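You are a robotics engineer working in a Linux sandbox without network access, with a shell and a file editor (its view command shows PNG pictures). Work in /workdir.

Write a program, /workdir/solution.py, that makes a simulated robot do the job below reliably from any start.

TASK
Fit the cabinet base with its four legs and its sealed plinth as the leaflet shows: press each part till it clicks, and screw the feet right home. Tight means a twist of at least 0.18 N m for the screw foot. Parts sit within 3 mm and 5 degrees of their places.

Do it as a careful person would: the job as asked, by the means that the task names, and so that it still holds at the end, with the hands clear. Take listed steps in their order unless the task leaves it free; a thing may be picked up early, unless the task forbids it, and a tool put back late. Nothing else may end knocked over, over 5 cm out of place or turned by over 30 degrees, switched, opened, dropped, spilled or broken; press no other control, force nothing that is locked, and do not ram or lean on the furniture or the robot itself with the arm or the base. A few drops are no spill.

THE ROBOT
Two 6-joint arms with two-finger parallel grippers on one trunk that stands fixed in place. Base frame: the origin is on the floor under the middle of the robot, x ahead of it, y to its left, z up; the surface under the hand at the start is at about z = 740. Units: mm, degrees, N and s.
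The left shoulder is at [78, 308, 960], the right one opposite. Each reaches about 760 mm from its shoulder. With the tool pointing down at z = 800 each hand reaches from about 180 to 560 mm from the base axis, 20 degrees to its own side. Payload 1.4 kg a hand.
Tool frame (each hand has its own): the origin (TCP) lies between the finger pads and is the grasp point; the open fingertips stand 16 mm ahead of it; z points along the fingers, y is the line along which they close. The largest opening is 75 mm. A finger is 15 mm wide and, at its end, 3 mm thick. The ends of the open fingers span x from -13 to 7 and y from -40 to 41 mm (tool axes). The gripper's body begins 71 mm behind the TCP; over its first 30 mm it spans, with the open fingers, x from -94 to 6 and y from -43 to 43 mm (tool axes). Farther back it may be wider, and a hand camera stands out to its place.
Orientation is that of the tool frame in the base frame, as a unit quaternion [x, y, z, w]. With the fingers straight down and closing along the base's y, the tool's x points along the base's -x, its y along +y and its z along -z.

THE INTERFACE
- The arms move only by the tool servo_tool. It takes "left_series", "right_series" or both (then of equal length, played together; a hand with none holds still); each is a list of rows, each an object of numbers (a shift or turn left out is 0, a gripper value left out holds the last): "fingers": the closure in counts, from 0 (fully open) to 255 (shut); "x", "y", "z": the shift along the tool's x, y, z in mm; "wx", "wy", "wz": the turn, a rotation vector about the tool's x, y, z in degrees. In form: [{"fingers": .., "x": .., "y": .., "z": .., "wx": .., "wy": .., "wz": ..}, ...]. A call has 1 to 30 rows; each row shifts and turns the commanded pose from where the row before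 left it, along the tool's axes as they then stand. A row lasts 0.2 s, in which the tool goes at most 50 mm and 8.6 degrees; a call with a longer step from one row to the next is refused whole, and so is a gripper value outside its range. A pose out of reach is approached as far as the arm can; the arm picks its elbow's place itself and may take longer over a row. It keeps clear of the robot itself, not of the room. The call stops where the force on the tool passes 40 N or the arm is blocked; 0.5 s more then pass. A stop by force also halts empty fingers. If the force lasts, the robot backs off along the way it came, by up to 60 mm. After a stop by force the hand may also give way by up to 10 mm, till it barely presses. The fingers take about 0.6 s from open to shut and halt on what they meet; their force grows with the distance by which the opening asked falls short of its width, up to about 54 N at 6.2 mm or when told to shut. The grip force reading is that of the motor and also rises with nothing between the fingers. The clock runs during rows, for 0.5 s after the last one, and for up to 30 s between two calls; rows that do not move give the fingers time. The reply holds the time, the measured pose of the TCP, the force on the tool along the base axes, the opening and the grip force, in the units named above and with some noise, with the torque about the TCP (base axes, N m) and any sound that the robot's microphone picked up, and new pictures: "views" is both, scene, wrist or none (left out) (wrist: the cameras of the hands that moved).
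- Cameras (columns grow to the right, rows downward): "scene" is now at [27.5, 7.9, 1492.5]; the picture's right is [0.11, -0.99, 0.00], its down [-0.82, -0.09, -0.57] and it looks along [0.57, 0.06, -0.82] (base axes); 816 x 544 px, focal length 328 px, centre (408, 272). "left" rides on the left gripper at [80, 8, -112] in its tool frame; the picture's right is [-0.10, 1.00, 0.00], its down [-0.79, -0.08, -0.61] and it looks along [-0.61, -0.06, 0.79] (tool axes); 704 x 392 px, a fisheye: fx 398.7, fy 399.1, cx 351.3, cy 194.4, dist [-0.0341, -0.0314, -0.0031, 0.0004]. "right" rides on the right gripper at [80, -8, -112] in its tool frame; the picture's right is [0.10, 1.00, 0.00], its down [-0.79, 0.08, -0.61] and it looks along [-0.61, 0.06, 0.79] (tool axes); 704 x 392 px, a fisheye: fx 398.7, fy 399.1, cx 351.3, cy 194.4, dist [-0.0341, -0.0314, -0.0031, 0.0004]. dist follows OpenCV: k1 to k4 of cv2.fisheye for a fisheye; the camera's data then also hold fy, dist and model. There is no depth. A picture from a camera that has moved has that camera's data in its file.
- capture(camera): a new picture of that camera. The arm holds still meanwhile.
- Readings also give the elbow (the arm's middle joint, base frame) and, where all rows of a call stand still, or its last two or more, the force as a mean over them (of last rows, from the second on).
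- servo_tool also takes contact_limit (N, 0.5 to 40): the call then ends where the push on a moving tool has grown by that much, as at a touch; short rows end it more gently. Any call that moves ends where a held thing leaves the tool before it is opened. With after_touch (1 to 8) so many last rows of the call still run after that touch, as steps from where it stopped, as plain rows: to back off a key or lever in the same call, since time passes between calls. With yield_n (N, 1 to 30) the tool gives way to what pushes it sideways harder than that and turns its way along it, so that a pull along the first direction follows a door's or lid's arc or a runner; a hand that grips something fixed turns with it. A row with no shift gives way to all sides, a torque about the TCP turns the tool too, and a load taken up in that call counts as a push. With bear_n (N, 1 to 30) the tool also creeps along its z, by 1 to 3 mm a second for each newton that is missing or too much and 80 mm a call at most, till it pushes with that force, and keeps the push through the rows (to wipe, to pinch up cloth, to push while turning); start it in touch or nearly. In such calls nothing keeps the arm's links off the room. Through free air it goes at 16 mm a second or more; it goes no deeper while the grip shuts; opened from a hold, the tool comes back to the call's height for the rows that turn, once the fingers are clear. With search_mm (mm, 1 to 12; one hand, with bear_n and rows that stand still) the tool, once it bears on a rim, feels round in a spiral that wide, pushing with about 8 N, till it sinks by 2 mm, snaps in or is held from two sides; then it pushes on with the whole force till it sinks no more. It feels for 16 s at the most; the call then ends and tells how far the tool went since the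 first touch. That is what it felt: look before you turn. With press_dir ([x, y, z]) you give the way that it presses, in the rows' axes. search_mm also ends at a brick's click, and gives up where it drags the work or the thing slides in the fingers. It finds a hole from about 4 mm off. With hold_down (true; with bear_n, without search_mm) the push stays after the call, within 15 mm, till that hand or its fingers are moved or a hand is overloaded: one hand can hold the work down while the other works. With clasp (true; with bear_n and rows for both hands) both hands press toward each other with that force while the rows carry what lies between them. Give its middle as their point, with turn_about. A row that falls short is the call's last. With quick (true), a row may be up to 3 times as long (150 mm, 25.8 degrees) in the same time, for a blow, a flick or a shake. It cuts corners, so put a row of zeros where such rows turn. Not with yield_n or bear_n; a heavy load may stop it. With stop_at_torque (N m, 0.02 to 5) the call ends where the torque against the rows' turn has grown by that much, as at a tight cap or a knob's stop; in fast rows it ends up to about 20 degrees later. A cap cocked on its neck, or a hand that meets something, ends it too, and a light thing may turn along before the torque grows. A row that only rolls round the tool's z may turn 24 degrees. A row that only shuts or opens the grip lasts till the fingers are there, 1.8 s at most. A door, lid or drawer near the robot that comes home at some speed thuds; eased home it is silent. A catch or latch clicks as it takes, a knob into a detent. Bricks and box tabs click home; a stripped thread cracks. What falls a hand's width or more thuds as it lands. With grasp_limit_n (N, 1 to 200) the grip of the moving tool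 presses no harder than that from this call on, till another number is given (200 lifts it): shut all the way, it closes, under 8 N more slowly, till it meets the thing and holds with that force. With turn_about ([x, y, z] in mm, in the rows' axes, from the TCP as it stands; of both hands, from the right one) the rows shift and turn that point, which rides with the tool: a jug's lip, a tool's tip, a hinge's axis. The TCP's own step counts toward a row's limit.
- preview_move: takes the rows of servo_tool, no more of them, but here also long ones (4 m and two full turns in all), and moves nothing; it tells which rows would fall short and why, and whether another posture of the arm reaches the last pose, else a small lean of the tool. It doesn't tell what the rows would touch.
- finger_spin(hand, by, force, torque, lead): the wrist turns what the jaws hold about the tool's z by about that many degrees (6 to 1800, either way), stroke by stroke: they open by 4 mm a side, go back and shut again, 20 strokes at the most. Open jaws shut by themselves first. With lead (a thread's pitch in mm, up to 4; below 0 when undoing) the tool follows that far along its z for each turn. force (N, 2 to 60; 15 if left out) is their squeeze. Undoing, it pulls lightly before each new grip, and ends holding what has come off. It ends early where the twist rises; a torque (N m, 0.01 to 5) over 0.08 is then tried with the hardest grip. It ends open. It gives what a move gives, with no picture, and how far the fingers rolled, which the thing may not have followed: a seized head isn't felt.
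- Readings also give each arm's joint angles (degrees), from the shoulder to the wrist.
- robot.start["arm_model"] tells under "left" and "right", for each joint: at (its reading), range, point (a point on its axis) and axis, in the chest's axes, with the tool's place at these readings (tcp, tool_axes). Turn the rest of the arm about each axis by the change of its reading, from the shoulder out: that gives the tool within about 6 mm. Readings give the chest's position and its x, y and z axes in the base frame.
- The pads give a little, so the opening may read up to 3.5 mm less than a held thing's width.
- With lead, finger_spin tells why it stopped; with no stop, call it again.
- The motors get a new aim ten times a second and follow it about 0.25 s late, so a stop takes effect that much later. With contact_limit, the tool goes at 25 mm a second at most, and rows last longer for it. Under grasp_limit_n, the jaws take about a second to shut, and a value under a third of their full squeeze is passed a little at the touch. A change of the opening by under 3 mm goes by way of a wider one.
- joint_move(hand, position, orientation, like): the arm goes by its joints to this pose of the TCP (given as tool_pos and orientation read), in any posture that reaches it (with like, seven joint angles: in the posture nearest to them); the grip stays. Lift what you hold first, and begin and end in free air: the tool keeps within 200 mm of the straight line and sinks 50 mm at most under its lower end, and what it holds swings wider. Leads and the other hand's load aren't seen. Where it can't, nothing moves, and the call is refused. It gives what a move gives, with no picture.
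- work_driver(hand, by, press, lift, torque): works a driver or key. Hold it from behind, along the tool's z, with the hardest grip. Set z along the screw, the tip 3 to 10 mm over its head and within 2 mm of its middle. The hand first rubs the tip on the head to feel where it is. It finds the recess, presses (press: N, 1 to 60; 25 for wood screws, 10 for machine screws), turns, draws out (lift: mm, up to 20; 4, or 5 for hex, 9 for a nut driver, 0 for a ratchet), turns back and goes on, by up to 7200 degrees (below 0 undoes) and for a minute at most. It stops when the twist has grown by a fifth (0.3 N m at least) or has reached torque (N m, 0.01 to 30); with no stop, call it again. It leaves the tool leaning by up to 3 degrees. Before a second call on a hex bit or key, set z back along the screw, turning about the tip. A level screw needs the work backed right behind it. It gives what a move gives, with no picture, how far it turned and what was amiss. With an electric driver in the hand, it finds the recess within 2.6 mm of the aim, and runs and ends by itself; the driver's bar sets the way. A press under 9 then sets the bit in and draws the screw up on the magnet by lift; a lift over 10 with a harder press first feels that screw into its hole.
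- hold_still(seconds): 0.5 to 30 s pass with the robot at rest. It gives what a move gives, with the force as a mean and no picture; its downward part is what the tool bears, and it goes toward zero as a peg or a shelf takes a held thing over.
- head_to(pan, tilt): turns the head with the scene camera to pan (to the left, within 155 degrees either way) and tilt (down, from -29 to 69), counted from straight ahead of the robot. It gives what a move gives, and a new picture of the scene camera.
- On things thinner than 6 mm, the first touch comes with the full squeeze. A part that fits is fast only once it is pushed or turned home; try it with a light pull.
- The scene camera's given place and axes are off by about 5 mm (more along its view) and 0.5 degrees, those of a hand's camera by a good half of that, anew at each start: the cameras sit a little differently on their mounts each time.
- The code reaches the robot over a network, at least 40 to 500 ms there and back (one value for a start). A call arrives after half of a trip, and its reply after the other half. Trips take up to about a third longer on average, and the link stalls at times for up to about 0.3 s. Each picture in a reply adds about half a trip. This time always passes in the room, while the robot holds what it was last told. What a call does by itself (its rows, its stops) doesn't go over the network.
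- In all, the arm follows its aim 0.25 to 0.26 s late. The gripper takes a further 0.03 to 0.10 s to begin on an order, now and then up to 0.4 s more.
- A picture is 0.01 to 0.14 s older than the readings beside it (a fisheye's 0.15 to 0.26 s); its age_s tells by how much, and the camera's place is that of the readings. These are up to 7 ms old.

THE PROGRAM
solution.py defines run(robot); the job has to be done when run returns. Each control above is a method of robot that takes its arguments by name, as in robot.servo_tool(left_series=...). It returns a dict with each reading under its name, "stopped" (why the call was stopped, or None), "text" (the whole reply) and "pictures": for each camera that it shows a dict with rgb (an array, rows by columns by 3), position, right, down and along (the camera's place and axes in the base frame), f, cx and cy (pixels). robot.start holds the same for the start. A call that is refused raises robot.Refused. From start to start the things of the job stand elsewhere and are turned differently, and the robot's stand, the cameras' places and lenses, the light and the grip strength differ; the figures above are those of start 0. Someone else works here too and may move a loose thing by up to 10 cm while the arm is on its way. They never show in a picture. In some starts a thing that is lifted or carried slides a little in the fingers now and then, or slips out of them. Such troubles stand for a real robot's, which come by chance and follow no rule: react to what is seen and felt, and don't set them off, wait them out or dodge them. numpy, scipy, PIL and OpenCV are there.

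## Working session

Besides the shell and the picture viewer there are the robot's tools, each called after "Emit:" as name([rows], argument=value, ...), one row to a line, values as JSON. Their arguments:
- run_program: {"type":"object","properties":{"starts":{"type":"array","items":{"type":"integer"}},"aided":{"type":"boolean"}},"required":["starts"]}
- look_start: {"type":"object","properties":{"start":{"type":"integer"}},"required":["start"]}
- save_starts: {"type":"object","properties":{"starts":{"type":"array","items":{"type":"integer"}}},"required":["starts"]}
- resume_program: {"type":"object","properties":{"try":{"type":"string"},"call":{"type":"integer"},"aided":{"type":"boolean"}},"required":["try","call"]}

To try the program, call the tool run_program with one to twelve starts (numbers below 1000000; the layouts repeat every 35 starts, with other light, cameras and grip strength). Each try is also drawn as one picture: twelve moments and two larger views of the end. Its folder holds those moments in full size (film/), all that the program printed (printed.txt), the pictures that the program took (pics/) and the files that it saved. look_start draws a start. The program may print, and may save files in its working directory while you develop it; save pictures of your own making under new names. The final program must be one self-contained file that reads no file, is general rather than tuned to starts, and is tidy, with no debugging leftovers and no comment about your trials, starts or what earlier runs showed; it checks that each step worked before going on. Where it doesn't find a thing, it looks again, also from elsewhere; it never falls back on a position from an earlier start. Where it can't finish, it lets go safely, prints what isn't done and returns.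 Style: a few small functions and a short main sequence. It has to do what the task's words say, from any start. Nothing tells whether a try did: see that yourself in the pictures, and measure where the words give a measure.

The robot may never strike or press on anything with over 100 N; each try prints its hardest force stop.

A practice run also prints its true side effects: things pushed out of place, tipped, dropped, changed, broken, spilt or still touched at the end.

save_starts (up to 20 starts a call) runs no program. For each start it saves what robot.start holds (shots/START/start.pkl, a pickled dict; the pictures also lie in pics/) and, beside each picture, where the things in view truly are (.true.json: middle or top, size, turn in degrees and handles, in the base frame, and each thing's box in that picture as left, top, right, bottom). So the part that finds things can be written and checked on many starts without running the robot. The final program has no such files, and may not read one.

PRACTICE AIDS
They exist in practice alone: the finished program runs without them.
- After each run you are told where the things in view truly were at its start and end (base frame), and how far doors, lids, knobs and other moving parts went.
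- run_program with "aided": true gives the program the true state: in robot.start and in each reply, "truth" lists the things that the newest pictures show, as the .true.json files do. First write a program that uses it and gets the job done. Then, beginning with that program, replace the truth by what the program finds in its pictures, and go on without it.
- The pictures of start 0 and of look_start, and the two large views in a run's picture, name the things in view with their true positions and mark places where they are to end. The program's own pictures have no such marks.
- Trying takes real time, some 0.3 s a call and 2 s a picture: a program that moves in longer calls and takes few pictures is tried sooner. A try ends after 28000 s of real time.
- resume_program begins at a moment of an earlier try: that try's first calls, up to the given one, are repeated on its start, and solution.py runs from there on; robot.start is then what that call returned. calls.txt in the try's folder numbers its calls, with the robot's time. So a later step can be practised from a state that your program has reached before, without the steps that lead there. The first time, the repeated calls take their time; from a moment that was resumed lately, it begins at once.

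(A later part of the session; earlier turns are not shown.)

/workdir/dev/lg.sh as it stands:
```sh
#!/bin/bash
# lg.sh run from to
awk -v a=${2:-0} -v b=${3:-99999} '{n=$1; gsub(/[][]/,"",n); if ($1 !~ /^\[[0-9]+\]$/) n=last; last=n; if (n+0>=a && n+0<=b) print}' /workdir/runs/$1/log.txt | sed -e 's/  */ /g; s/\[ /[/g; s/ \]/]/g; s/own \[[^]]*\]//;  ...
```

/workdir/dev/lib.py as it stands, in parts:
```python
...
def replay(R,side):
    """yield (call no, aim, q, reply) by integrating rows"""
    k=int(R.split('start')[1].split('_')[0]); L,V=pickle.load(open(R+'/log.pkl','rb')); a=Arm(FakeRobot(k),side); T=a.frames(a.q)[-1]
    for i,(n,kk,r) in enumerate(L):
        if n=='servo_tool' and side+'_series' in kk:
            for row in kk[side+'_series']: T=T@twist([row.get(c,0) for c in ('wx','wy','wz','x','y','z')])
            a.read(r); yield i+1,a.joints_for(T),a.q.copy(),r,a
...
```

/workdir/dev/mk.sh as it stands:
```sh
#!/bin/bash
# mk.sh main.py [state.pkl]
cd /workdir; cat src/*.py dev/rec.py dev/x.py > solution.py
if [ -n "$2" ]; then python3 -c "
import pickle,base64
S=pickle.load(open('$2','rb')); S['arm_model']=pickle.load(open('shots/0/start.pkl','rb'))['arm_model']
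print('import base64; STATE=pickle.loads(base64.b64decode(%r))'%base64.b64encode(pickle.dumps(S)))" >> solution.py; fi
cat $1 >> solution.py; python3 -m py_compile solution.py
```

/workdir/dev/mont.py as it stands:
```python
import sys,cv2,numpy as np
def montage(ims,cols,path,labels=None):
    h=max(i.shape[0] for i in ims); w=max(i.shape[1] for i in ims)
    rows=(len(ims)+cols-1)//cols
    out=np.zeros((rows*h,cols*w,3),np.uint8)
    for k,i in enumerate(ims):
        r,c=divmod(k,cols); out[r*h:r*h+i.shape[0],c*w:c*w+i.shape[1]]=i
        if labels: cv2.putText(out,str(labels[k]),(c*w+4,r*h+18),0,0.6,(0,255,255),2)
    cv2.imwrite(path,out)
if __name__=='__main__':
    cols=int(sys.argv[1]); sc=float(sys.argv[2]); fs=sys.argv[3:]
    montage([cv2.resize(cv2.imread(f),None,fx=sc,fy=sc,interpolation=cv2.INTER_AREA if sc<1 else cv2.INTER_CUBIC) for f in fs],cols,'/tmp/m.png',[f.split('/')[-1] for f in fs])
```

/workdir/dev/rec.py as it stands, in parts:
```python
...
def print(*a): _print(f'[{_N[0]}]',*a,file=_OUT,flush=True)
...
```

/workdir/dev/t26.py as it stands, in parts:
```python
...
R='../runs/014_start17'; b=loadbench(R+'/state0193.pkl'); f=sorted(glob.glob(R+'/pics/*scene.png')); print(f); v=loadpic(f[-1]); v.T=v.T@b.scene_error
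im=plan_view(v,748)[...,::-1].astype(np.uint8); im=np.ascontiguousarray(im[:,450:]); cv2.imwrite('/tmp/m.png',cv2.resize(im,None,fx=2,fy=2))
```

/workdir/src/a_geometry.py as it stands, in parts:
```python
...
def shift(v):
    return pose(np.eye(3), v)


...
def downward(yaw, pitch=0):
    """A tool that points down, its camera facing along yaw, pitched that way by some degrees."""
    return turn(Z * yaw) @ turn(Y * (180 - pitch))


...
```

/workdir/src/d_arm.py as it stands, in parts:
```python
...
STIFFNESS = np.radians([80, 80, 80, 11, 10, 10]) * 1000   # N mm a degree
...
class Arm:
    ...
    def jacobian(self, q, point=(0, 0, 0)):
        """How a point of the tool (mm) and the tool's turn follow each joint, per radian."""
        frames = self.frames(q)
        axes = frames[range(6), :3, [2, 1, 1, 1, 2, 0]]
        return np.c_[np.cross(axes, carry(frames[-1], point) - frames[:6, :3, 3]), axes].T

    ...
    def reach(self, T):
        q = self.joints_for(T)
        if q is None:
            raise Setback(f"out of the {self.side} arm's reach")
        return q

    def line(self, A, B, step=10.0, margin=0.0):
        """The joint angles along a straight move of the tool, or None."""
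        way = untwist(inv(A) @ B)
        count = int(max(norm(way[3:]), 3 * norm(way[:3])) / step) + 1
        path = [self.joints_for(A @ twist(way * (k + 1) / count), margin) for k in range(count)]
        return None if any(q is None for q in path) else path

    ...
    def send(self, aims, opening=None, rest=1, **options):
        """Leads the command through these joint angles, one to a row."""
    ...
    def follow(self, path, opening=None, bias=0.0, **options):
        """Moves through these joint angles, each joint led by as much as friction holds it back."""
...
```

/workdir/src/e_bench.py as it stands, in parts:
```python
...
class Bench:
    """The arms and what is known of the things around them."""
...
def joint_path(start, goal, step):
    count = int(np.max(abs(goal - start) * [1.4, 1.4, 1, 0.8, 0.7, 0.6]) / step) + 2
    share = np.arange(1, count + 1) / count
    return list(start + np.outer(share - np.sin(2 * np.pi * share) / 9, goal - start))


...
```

```bash
cd /workdir/dev; ./lg.sh 017_start17 56 90 | grep -v 'inhand\|panel'; echo; ./lg.sh 017_start15 56 185 | grep -v 'inhand\|panel\|push\|plan\|pick' | cut -c1-110
```

```text
[61] poised [-2.4 -0.1 5.5] rot [-0.3 0.3 -0.1] F [-0.3 0.1 -0.4] [([440, 126, 782], -165, 1)]
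[61] trim [0.7, -0.95, 0.34, -0.13]
[62] trim [0.63, -0.02, 0.24, 0.04]
[63] trim [0.55, 0.22, -0.23, 0.13]
[64] trim [0.51, 0, -0.01, 0.07]
[65] dip 0 [-0.8 -0.9 -4.2] rot [-0. 0.2 -0.1] F [0.1 0. 0.8] 
[70] poised [2.6 2.5 6.9] rot [0.5 -0. -0.2] F [0.6 -1. -0.4] [([445, 128, 783], -165, 1)]
[70] trim [0.96, -0.39, -0.91, -0.16]
[71] trim [0.94, -0.31, -0.47, 0.13]
[72] trim [0.99, 0.12, -0.07, 0.07]
[73] trim [0.93, -0.22, -0.07, -0.14]
[74] trim [0.83, 0.18, 0.21, -0.04]
[75] trim [0.85, -0.24, 0.18, -0.05]
[76] trim [1.01, 0.07, 0.08, 0.05]
[77] dip 1 [0.6 0.6 -1.7] rot [-0.5 0.4 0.3] F [-0.4 -0.4 1.5] 
[81] poised [-1.1 -0.2 5.2] rot [0.4 0.3 0.1] F [2.1 -0.1 -1.3] [([440, 125, 781], -165, 1)]
[81] trim [0.67, -0.68, 0.17, 0.07]
[82] trim [0.76, -0.01, 0.19, 0.09]
[83] trim [0.88, 0.15, 0.08, -0.03]
[84] trim [0.84, 0.09, -0.17, -0.1]
[85] trim [0.94, 0.08, 0.11, -0.13]
[86] dip 2 [-2.6 1.3 -0.7] rot [0.6 1. 0.1] F [-3.1 0.9 2.5] 
[89] poised [-0.2 0.2 7.3] rot [0.3 -0. 0.1] F [1.1 -1.5 -1.4] [([443, 125, 783], -165, 1)]
[89] trim [0.97, -0.74, -0.04, 0.09]
[90] trim [0.89, 0.2, -0.1, -0.16]

[61] poised [-1.4 0.5 5.7] rot [0. 0.3 -0.1] F [-2.4 1.9 1.1] [([419, 78, 781], 134, 1)]
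[61] trim [0.73, -0.83, 0.11, -0.09]
[62] trim [0.71, 0.16, -0.34, 0.18]
[63] trim [0.72, 0.28, 0.01, -0.13]
[64] trim [0.72, 0.13, 0.21, -0.12]
[65] trim [0.74, 0.06, -0.05, 0.05]
[66] dip 0 [-1.8 0.4 -8.6] rot [-0.4 1.2 0.1] F [-1.7 1. 0.8] 
[67] >> ['heard: snap'] None
[69] relaxed [-0.4 -0.4 0.2] rot [-0.2 -1.3 0.] F [-0.7 1.4 0.4] 
[73] true ([([419, 78, 765], 134, 0)], [([373, -37], -91.0)])
[88] poised [-0.6 -0.4 5.3] rot [-0.4 0. 0.] F [-1.1 -0.2 1.3] [([417, -153, 781], 59, 1)]
[88] trim [0.78, -0.69, 0.02, 0.05]
[89] trim [0.67, -0.18, 0.26, -0.1]
[90] trim [0.63, -0.05, -0.23, 0.14]
[91] trim [0.61, 0.07, -0.12, 0.13]
[92] trim [0.6, -0.16, -0.11, -0]
[93] trim [0.45, 0.23, 0.36, -0.19]
[94] trim [0.42, 0.12, -0.18, 0.19]
[95] trim [0.39, 0.03, 0.1, -0.12]
[96] dip 0 [-1.7 -0.5 -1.9] rot [-0.2 0.3 -0.1] F [-1.9 -1.1 2.7] 
[100] poised [0.3 -0.2 6.7] rot [-0.4 0.3 -0.1] F [-0.6 0. -0.2] [([418, -153, 782], 59, 1)]
[100] trim [1.01, -0.67, 0.11, -0.05]
[101] trim [1.04, 0.1, 0.08, -0.14]
[102] trim [1.07, 0.1, 0.13, 0.35]
[103] trim [1.07, -0.15, 0.06, 0.17]
[104] trim [1.17, 0.4, 0.27, -0]
[105] trim [1.13, 0.31, 0.02, -0.03]
[106] trim [1.14, 0.31, 0.02, -0.03]
[107] trim [1.22, -0.21, 0.03, -0.03]
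[109] dip 1 [-0.9 0.6 -5.2] rot [0.6 1. -0.2] F [-0.8 0.3 -0.4] 
[110] >> ['heard: snap'] None
[112] relaxed [-0.7 0.2 0.6] rot [0.1 -1. -0.1] F [0.2 1.8 1.] 
[116] true ([([417, -152, 765], 59, 0)], [([373, -37], -91.0)])
[132] poised [-2. -0.4 6.2] rot [-0.1 0.4 -0.1] F [0.9 -0.8 0.1] [([418, 77, 826], -136, 1)]
[132] trim [0.81, -0.72, 0.36, -0.08]
[133] trim [0.51, -0.57, 0.05, -0.02]
[134] trim [0.35, 0.36, -0.09, -0.01]
[135] trim [0.31, -0.11, 0.05, 0.12]
[136] trim [0.16, 0.07, 0.07, -0.39]
[137] dip 0 [-1.4 0.6 -9.9] rot [0. 1.2 -0.3] F [-0.8 0.8 1.4] 
[138] >> ['heard: snap'] None
[140] relaxed [-1.1 -0.3 1.4] rot [-0. 0.1 -0.2] F [-3.7 2.9 -1.2] 
[144] true ([([419, 78, 803], -136, 0)], [([373, -37], -91.0)])
[159] poised [-2.5 0.8 6.1] rot [0. 0.4 0.2] F [0.2 0.4 1.4] [([415, -152, 826], -76, 1)]
[159] trim [0.86, -0.85, -0.44, 0.16]
[160] trim [0.42, 0.1, 0.18, -0.13]
[161] trim [0.4, 0.22, -0.33, 0.25]
[162] trim [0.39, 0.17, -0.16, 0.07]
[163] trim [0.35, 0.12, -0.06, 0.11]
[164] trim [0.36, 0.01, -0.03, -0]
[165] dip 0 [-1.6 -0.4 -2.2] rot [0. 0.5 -0.1] F [-1. -0.1 1.3] 
[169] poised [0.4 -0.1 5.7] rot [0.1 0.1 0.1] F [-0.8 0.7 -1.5] [([418, -153, 826], -76, 0)]
[169] trim [0.86, -0.41, 0.04, 0.12]
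[170] trim [0.93, 0.52, 0.02, -0.11]
[171] trim [0.96, 0.12, 0.1, -0.07]
[172] trim [1, 0.2, 0.09, -0.01]
[173] trim [1.07, 0.12, -0.3, -0.06]
[174] trim [1.17, -0.1, -0.15, -0]
[175] trim [1.19, 0, -0.01, -0.01]
[176] dip 1 [-0.1 -0.6 -2.8] rot [0.3 0.8 -0.1] F [-2.7 -0.1 0.2] 
[180] poised [0.2 -0.1 6.4] rot [-0. -0. 0.2] F [-3.5 -1.3 -2.5] [([418, -152, 827], -76, 0)]
[180] trim [0.96, -0.5, 0.01, 0.18]
[181] trim [1.21, 0.36, -0.01, 0.03]
[182] trim [1.2, 0.18, -0.07, -0.05]
[183] trim [1.22, 0.26, -0.09, -0.04]
[184] trim [1.23, -0.1, 0.05, 0.02]
[185] trim [1.29, 0.09, -0.03, 0.11]
```

```bash
cd /workdir/dev; cat > t28.py <<'E'
from lib import *
f=lambda v:' '.join(f'{x:5.2f}' if abs(x)>.005 else '    .' for x in v)
last=None
for n,aim,q,r,a in replay('../runs/017_start15','right'):
    if last and (85<=n<=110 or 159<=n<=166): print(n,'dA',f(aim-last[0]),'| dq',f(q-last[1]),'| lead',f(aim-q))
    last=aim,q
print(r['text'])
E
python3 t28.py
```

```text
86 dA     .     .     .     .     .     . | dq  0.01 -0.02  0.06 -0.02     .     . | lead  0.08  0.30 -0.12 -0.03  0.02 -0.59
87 dA -0.42  1.73  1.74 -4.12 -0.80 -0.13 | dq -0.12  2.13  1.34 -3.98 -0.61 -0.20 | lead -0.21 -0.09  0.28 -0.17 -0.16 -0.52
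89 dA     .     .     . -0.70     .     . | dq -0.17  0.10 -0.01 -0.51  0.11     . | lead -0.04 -0.20  0.29 -0.36 -0.28 -0.53
90 dA     .     .     . -0.18  0.91 -0.09 | dq  0.06     .  0.04 -0.16  0.38 -0.20 | lead -0.10 -0.19  0.25 -0.39  0.25 -0.42
91 dA     .     .     .     . -0.66  0.53 | dq  0.09 -0.02  0.08 -0.21 -0.30  0.10 | lead -0.19 -0.17  0.17 -0.18 -0.11  0.02
92 dA     .     .     .  0.59 -0.12  0.13 | dq -0.02  0.03 -0.03  0.26  0.03  0.11 | lead -0.17 -0.20  0.20  0.15 -0.26  0.04
93 dA     .     .     . -0.70 -0.11     . | dq -0.13  0.16 -0.01 -0.39 -0.21  0.10 | lead -0.04 -0.37  0.21 -0.16 -0.16 -0.06
94 dA     .     .     .  0.54  0.77 -0.55 | dq  0.12  0.01  0.01  0.10  0.31 -0.30 | lead -0.16 -0.38  0.20  0.27  0.31 -0.31
95 dA     .     .     .  0.13 -0.64  0.54 | dq -0.03 -0.01  0.09     . -0.21  0.30 | lead -0.13 -0.36  0.11  0.40 -0.12 -0.07
96 dA     .  1.91     .  0.02     .     . | dq  0.08  0.60  0.23 -0.08 -0.01     . | lead -0.21  0.94 -0.12  0.50 -0.11 -0.07
97 dA     . -3.37     . -0.04     .     . | dq -0.15 -0.39 -0.29  0.40  0.02  0.01 | lead -0.06 -2.04  0.17  0.06 -0.13 -0.07
98 dA -0.44  0.01 -1.15  1.21  0.88 -0.55 | dq -0.06 -0.38 -0.03  0.27  0.37 -0.01 | lead -0.44 -1.64 -0.95  1.00  0.38 -0.62
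99 dA     . -0.18 -0.17  0.31 -1.22     . | dq  0.01 -0.01 -0.81  1.09 -0.59     . | lead -0.45 -1.82 -0.32  0.22 -0.25 -0.62
101 dA     . -0.01     . -1.18  0.66     . | dq -0.09 -0.08  0.01 -0.80  0.20     . | lead -0.36 -1.74 -0.33 -0.17  0.20 -0.62
102 dA     .     .     .  0.48  0.08 -0.20 | dq -0.02 -0.02 -0.01  0.01 -0.01 -0.50 | lead -0.34 -1.72 -0.32  0.30  0.29 -0.31
103 dA     .     .     .  0.10  0.13  0.49 | dq  0.03 -0.01  0.02  0.22  0.01  0.20 | lead -0.37 -1.71 -0.34  0.18  0.41 -0.02
104 dA     .     .     . -0.49     .  0.17 | dq -0.21 -0.12 -0.02 -0.51  0.20     . | lead -0.16 -1.59 -0.32  0.20  0.21  0.15
105 dA     .     .     .  0.38  0.47     . | dq -0.01  0.03     .  0.09  0.39     . | lead -0.15 -1.62 -0.32  0.49  0.29  0.15
106 dA     .     .     .  0.32     .     . | dq     . -0.01     .  0.01     .     . | lead -0.15 -1.61 -0.32  0.80  0.29  0.15
107 dA     .     .     .  0.31     .     . | dq     . -0.02 -0.03  0.58     .     . | lead -0.15 -1.59 -0.29  0.53  0.29  0.15
108 dA     .     .     . -0.54     .     . | dq     . -0.02  0.01 -0.08     .     . | lead -0.14 -1.57 -0.30  0.08  0.29  0.15
109 dA     .  3.94     .  0.05     .     . | dq  0.04  2.35 -0.30 -0.33  0.22  0.20 | lead -0.19  0.02     .  0.45  0.07 -0.06
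110 dA  0.50 -0.36  2.34 -3.12 -0.82 -0.01 | dq  0.29 -0.02  1.46 -2.23 -0.40  0.10 | lead  0.02 -0.32  0.88 -0.44 -0.34 -0.16
160 dA     .     .     . -0.86 -0.99  0.66 | dq -0.22  0.05  0.58 -1.48 -0.31  0.10 | lead -0.24 -0.15 -0.11  0.08 -0.15  0.05
161 dA     .     .     . -0.02  0.85 -0.70 | dq  0.01     .     . -0.10  0.50 -0.40 | lead -0.25 -0.15 -0.10  0.17  0.20 -0.25
162 dA     .     .     .  0.22 -0.68  0.55 | dq  0.01     .  0.03  0.02 -0.19  0.20 | lead -0.26 -0.15 -0.13  0.36 -0.29  0.10
163 dA     .     .     .  0.17 -0.16  0.07 | dq -0.07     .  0.08 -0.02  0.01 -0.10 | lead -0.19 -0.15 -0.21  0.55 -0.46  0.26
164 dA     .     .     .  0.12     .  0.11 | dq -0.01     .     .  0.10     .  0.10 | lead -0.18 -0.14 -0.21  0.57 -0.46  0.27
165 dA     .  1.64     .  0.02     .     . | dq  0.07  0.82 -0.11  0.18 -0.11  0.20 | lead -0.26  0.67 -0.10  0.41 -0.35  0.08
166 dA     . -3.11     . -0.04     .     . | dq     . -0.62 -0.11  0.01 -0.10     . | lead -0.26 -1.81     .  0.36 -0.25  0.08
t: 345.7
left_tool_pos: [126.1, 560.9, 974.9]
left_orientation: [-0.605, 0.791, 0.059, 0.066]
left_force: [0.2, -0.4, 0.0]
left_torque: [-0.02, 0.01, 0.02]
left_grip_width: 50.2
left_grasp_force: 0.1
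left_joint angles: [-75.3, -0.4, 0.0, 105.2, 65.1, 90.7, -0.6]
left_elbow: [64.9, 318.1, 1223.9]
right_tool_pos: [414.9, -152.2, 852.3]
right_orientation: [-0.236, 0.971, 0.028, 0.015]
right_force: [0.0, -0.1, -2.1]
right_torque: [0.02, 0.02, 0.0]
right_grip_width: 30.0
right_grasp_force: 59.2
right_joint angles: [22.0, 37.0, 0.0, 84.5, 56.3, 87.1, -5.2]
right_elbow: [225.9, -233.0, 1170.9]
right joints allow a turn about the tool's z of: [120.0, -110.0]
chest position: [-0.0, 0.0, 960.2]
chest axes: [[1.0, 0.0, 0.0], [0.0, 1.0, 0.0], [0.0, 0.0, 1.0]]
head pan, tilt: [1.7, 60.0]
```

```bash
cd /workdir/dev; cat > t28.py <<'E'
from lib import *
f=lambda v:' '.join(f'{x:5.2f}' if abs(x)>.005 else '    .' for x in v)
last=None
for n,aim,q,r,a in replay('../runs/017_start15','right'):
    tau=-a.jacobian(q).T@np.r_[r['right_force'],np.array(r['right_torque'])*1000]/STIFFNESS
    if last and (85<=n<=110 or 159<=n<=166): print(n,r['t'],'lead',f(aim-q),'| tau',f(tau),'| d',f(aim-q-tau))
    last=aim,q
E
python3 t28.py
```

```text
86 180.1 lead  0.08  0.30 -0.12 -0.03  0.02 -0.59 | tau  0.06  0.10  0.10  0.24  0.11  0.04 | d  0.02  0.20 -0.22 -0.26 -0.09 -0.64
87 181.8 lead -0.21 -0.09  0.28 -0.17 -0.16 -0.52 | tau -0.06  0.18 -0.13 -1.75 -0.30 -0.18 | d -0.15 -0.28  0.41  1.58  0.14 -0.35
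89 183.2 lead -0.04 -0.20  0.29 -0.36 -0.28 -0.53 | tau  0.12  0.28  0.11 -0.46  0.38 -0.05 | d -0.16 -0.48  0.18  0.09 -0.66 -0.48
90 184.1 lead -0.10 -0.19  0.25 -0.39  0.25 -0.42 | tau -0.04  0.11 -0.07 -1.04 -0.16 -0.32 | d -0.06 -0.31  0.31  0.65  0.41 -0.09
91 185.1 lead -0.19 -0.17  0.17 -0.18 -0.11  0.02 | tau -0.14  0.32  0.38  1.01 -0.68 -0.10 | d -0.05 -0.49 -0.21 -1.19  0.57  0.11
92 186.0 lead -0.17 -0.20  0.20  0.15 -0.26  0.04 | tau  0.11  0.33  0.37  1.02  0.52  0.23 | d -0.28 -0.53 -0.17 -0.87 -0.78 -0.20
93 186.9 lead -0.04 -0.37  0.21 -0.16 -0.16 -0.06 | tau -0.09 -0.15 -0.61 -3.43 -0.39 -0.27 | d  0.05 -0.21  0.82  3.27  0.23  0.21
94 187.8 lead -0.16 -0.38  0.20  0.27  0.31 -0.31 | tau  0.09 -0.18  0.01  0.75  0.34  0.11 | d -0.25 -0.20  0.19 -0.48 -0.04 -0.42
95 188.7 lead -0.13 -0.36  0.11  0.40 -0.12 -0.07 | tau -0.14  0.36  0.60  2.47 -0.50  0.09 | d  0.01 -0.73 -0.49 -2.06  0.37 -0.16
96 190.8 lead -0.21  0.94 -0.12  0.50 -0.11 -0.07 | tau  0.04  0.41 -0.23 -3.29  0.24  0.26 | d -0.24  0.53  0.11  3.80 -0.35 -0.33
97 192.9 lead -0.06 -2.04  0.17  0.06 -0.13 -0.07 | tau -0.05 -0.55 -0.22  0.81  0.13  0.08 | d -0.01 -1.49  0.39 -0.75 -0.27 -0.15
98 194.3 lead -0.44 -1.64 -0.95  1.00  0.38 -0.62 | tau -0.27 -0.46 -0.25  0.25 -0.94 -0.22 | d -0.17 -1.18 -0.70  0.75  1.32 -0.40
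99 195.2 lead -0.45 -1.82 -0.32  0.22 -0.25 -0.62 | tau -0.05 -0.10 -0.16 -0.56 -0.21 -0.17 | d -0.40 -1.72 -0.16  0.78 -0.04 -0.44
101 196.5 lead -0.36 -1.74 -0.33 -0.17  0.20 -0.62 | tau     . -0.54 -0.42 -0.58 -0.06 -0.12 | d -0.36 -1.20  0.09  0.41  0.26 -0.50
102 197.4 lead -0.34 -1.72 -0.32  0.30  0.29 -0.31 | tau -0.23  0.03  0.19  1.22 -0.68 -0.17 | d -0.11 -1.75 -0.52 -0.92  0.97 -0.15
103 198.3 lead -0.37 -1.71 -0.34  0.18  0.41 -0.02 | tau -0.08 -0.23 -0.20 -0.23 -0.08 -0.04 | d -0.29 -1.48 -0.15  0.41  0.49  0.01
104 199.2 lead -0.16 -1.59 -0.32  0.20  0.21  0.15 | tau  0.06  0.11  0.61  3.50  0.50  0.14 | d -0.22 -1.71 -0.93 -3.31 -0.28     .
105 200.1 lead -0.15 -1.62 -0.32  0.49  0.29  0.15 | tau -0.06 -0.09  0.20  1.72 -0.27  0.17 | d -0.09 -1.53 -0.52 -1.23  0.56 -0.02
106 201.0 lead -0.15 -1.61 -0.32  0.80  0.29  0.15 | tau  0.03  0.11  0.47  2.57  0.31  0.40 | d -0.18 -1.73 -0.79 -1.77 -0.02 -0.25
107 201.9 lead -0.15 -1.59 -0.29  0.53  0.29  0.15 | tau -0.22 -0.21  0.06  1.31 -0.55  0.05 | d  0.08 -1.38 -0.35 -0.78  0.84  0.10
108 202.9 lead -0.14 -1.57 -0.30  0.08  0.29  0.15 | tau -0.15 -0.03  0.24  1.75 -0.33  0.17 | d  0.01 -1.54 -0.53 -1.67  0.62 -0.02
109 205.0 lead -0.19  0.02     .  0.45  0.07 -0.06 | tau -0.17 -0.17 -0.21 -0.68 -0.38 -0.08 | d -0.02  0.19  0.22  1.13  0.46  0.02
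110 206.3 lead  0.02 -0.32  0.88 -0.44 -0.34 -0.16 | tau -0.22  1.20  0.90  2.11  0.37 -0.08 | d  0.24 -1.52 -0.01 -2.54 -0.71 -0.08
160 285.7 lead -0.24 -0.15 -0.11  0.08 -0.15  0.05 | tau -0.04  0.04 -0.32 -2.34 -0.28  0.17 | d -0.20 -0.19  0.22  2.42  0.13 -0.13
161 286.6 lead -0.25 -0.15 -0.10  0.17  0.20 -0.25 | tau -0.20  0.21  0.12 -0.31 -0.78 -0.21 | d -0.05 -0.36 -0.22  0.48  0.98 -0.04
162 287.4 lead -0.26 -0.15 -0.13  0.36 -0.29  0.10 | tau -0.04  0.21 -0.08 -1.55 -0.19  0.18 | d -0.23 -0.36 -0.05  1.92 -0.10 -0.08
163 288.3 lead -0.19 -0.15 -0.21  0.55 -0.46  0.26 | tau -0.13  0.33  0.41  1.37 -0.44 -0.04 | d -0.07 -0.47 -0.62 -0.82 -0.02  0.31
164 289.3 lead -0.18 -0.14 -0.21  0.57 -0.46  0.27 | tau -0.26  0.07  0.13  0.60 -1.09 -0.11 | d  0.08 -0.21 -0.33 -0.03  0.63  0.38
165 291.4 lead -0.26  0.67 -0.10  0.41 -0.35  0.08 | tau -0.10  0.26 -0.04 -1.49 -0.40     . | d -0.16  0.41 -0.07  1.90  0.05  0.08
166 293.5 lead -0.26 -1.81     .  0.36 -0.25  0.08 | tau  0.10  0.02  0.47  3.35  0.11  0.21 | d -0.36 -1.84 -0.47 -2.99 -0.36 -0.13
```

```bash
cd /workdir && cat > dev/m6.py <<'E'
f=lambda v:' '.join(f'{x:5.2f}' if abs(x)>.035 else '    .' for x in v)
@harness
def run(robot):
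    b=Bench(robot); a=b.arms[1]; q0=a.reach(shift([420,-150,880])@downward(27,8))
    a.follow(joint_path(a.q,q0,5))
    for j,st,n in ((4,.1,24),(4,-.1,24),(3,.1,24),(3,-.1,24),(0,.05,30),(1,-.1,30),(1,.1,34),(5,.1,24)):
        for k in range(n):
            q=a.q; a.send([a.aim+st*np.eye(6)[j]],rest=1); print(j,'dq',f(a.q-q),'| lead',f(a.aim-a.q))
    for k in range(10):
        q=a.q; a.send([],rest=2); print('still dq',f(a.q-q))
E
dev/mk.sh dev/m6.py
```

```text
(no output)
```

Emit:
run_program(starts=[15], aided=true)

```text
start 15: the program ran to its end; ended at 250 s after 225 calls; force stops 0; side effects: none; picture: runs/018_start15/film.png
truly, at the start (base frame, mm): cabinet base panel middle [373.0, -37.0, 749.0], turned -91.0 degrees; plinth clip middle [462.0, 184.0, 773.0], turned 80.0 degrees; plinth clip middle [464.0, -290.0, 773.0], turned -110.0 degrees; plinth board middle [398.0, -465.0, 792.0], turned -179.0 degrees; leg socket middle [442.0, 346.0, 757.0], turned 179.0 degrees; leg tube middle [275.0, 180.0, 786.0], turned -90.0 degrees; screw foot middle [701.0, 257.0, 759.0], turned -157.0 degrees; leg socket middle [251.0, -340.0, 771.0], turned -98.0 degrees; leg tube middle [264.0, -256.0, 786.0], turned -98.0 degrees; screw foot middle [562.0, -286.0, 760.0], turned -161.0 degrees; leg socket middle [586.0, 29.0, 757.0], turned -18.0 degrees; leg tube middle [284.0, 348.0, 779.0], turned -92.0 degrees; screw foot middle [515.0, 265.0, 762.0], turned -90.0 degrees; leg socket middle [375.0, -548.0, 757.0], turned -13.0 degrees; leg tube middle [704.0, -289.0, 779.0], turned 74.0 degrees; screw foot middle [489.0, -375.0, 762.0], turned -98.0 degrees
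truly, at the end (base frame, mm): cabinet base panel middle [373.0, -37.0, 749.0], turned -91.0 degrees; plinth clip middle [462.0, 184.0, 773.0], turned 80.0 degrees; plinth clip middle [464.0, -290.0, 773.0], turned -110.0 degrees; plinth board middle [398.0, -465.0, 792.0], turned -179.0 degrees; leg socket middle [442.0, 346.0, 757.0], turned 179.0 degrees; leg tube middle [275.0, 180.0, 786.0], turned -90.0 degrees; screw foot middle [701.0, 257.0, 759.0], turned -157.0 degrees; leg socket middle [251.0, -340.0, 771.0], turned -98.0 degrees; leg tube middle [264.0, -256.0, 786.0], turned -98.0 degrees; screw foot middle [562.0, -286.0, 760.0], turned -161.0 degrees; leg socket middle [586.0, 29.0, 757.0], turned -18.0 degrees; leg tube middle [284.0, 348.0, 779.0], turned -92.0 degrees; screw foot middle [515.0, 265.0, 762.0], turned -90.0 degrees; leg tube middle [704.0, -289.0, 779.0], turned 74.0 degrees; screw foot middle [489.0, -375.0, 762.0], turned -98.0 degrees; plinth seal middle [383.0, 481.0, 748.0], turned 152.0 degrees
```

```bash
cd /workdir/dev; cat > t29.py <<'E'
from lib import *
D=[(aim,q) for n,aim,q,r,a in replay('../runs/'+sys.argv[1],'right')]; A=np.array([d[0] for d in D]); Q=np.array([d[1] for d in D])
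im=np.full((6*150,1400,3),255,np.uint8)
for j in range(6):
    m=(A[:,j].max()+A[:,j].min())/2; sc=38 if j==1 else 55
    for y in np.arange(-1,1.1,.5): cv2.line(im,(0,int(75+150*j-y*sc)),(1400,int(75+150*j-y*sc)),(225,225,225))
    for V,c in ((A,(255,0,0)),(Q,(0,0,255))):
        P=np.int32(np.c_[np.arange(len(V))*1400/len(V),75+150*j-(V[:,j]-m)*sc]); cv2.polylines(im,[P],False,c); [cv2.circle(im,tuple(map(int,p)),1,c,-1) for p in P]
cv2.imwrite('/tmp/m.png',im)
E
python3 t29.py 018_start15
```

```text
(no output)
```

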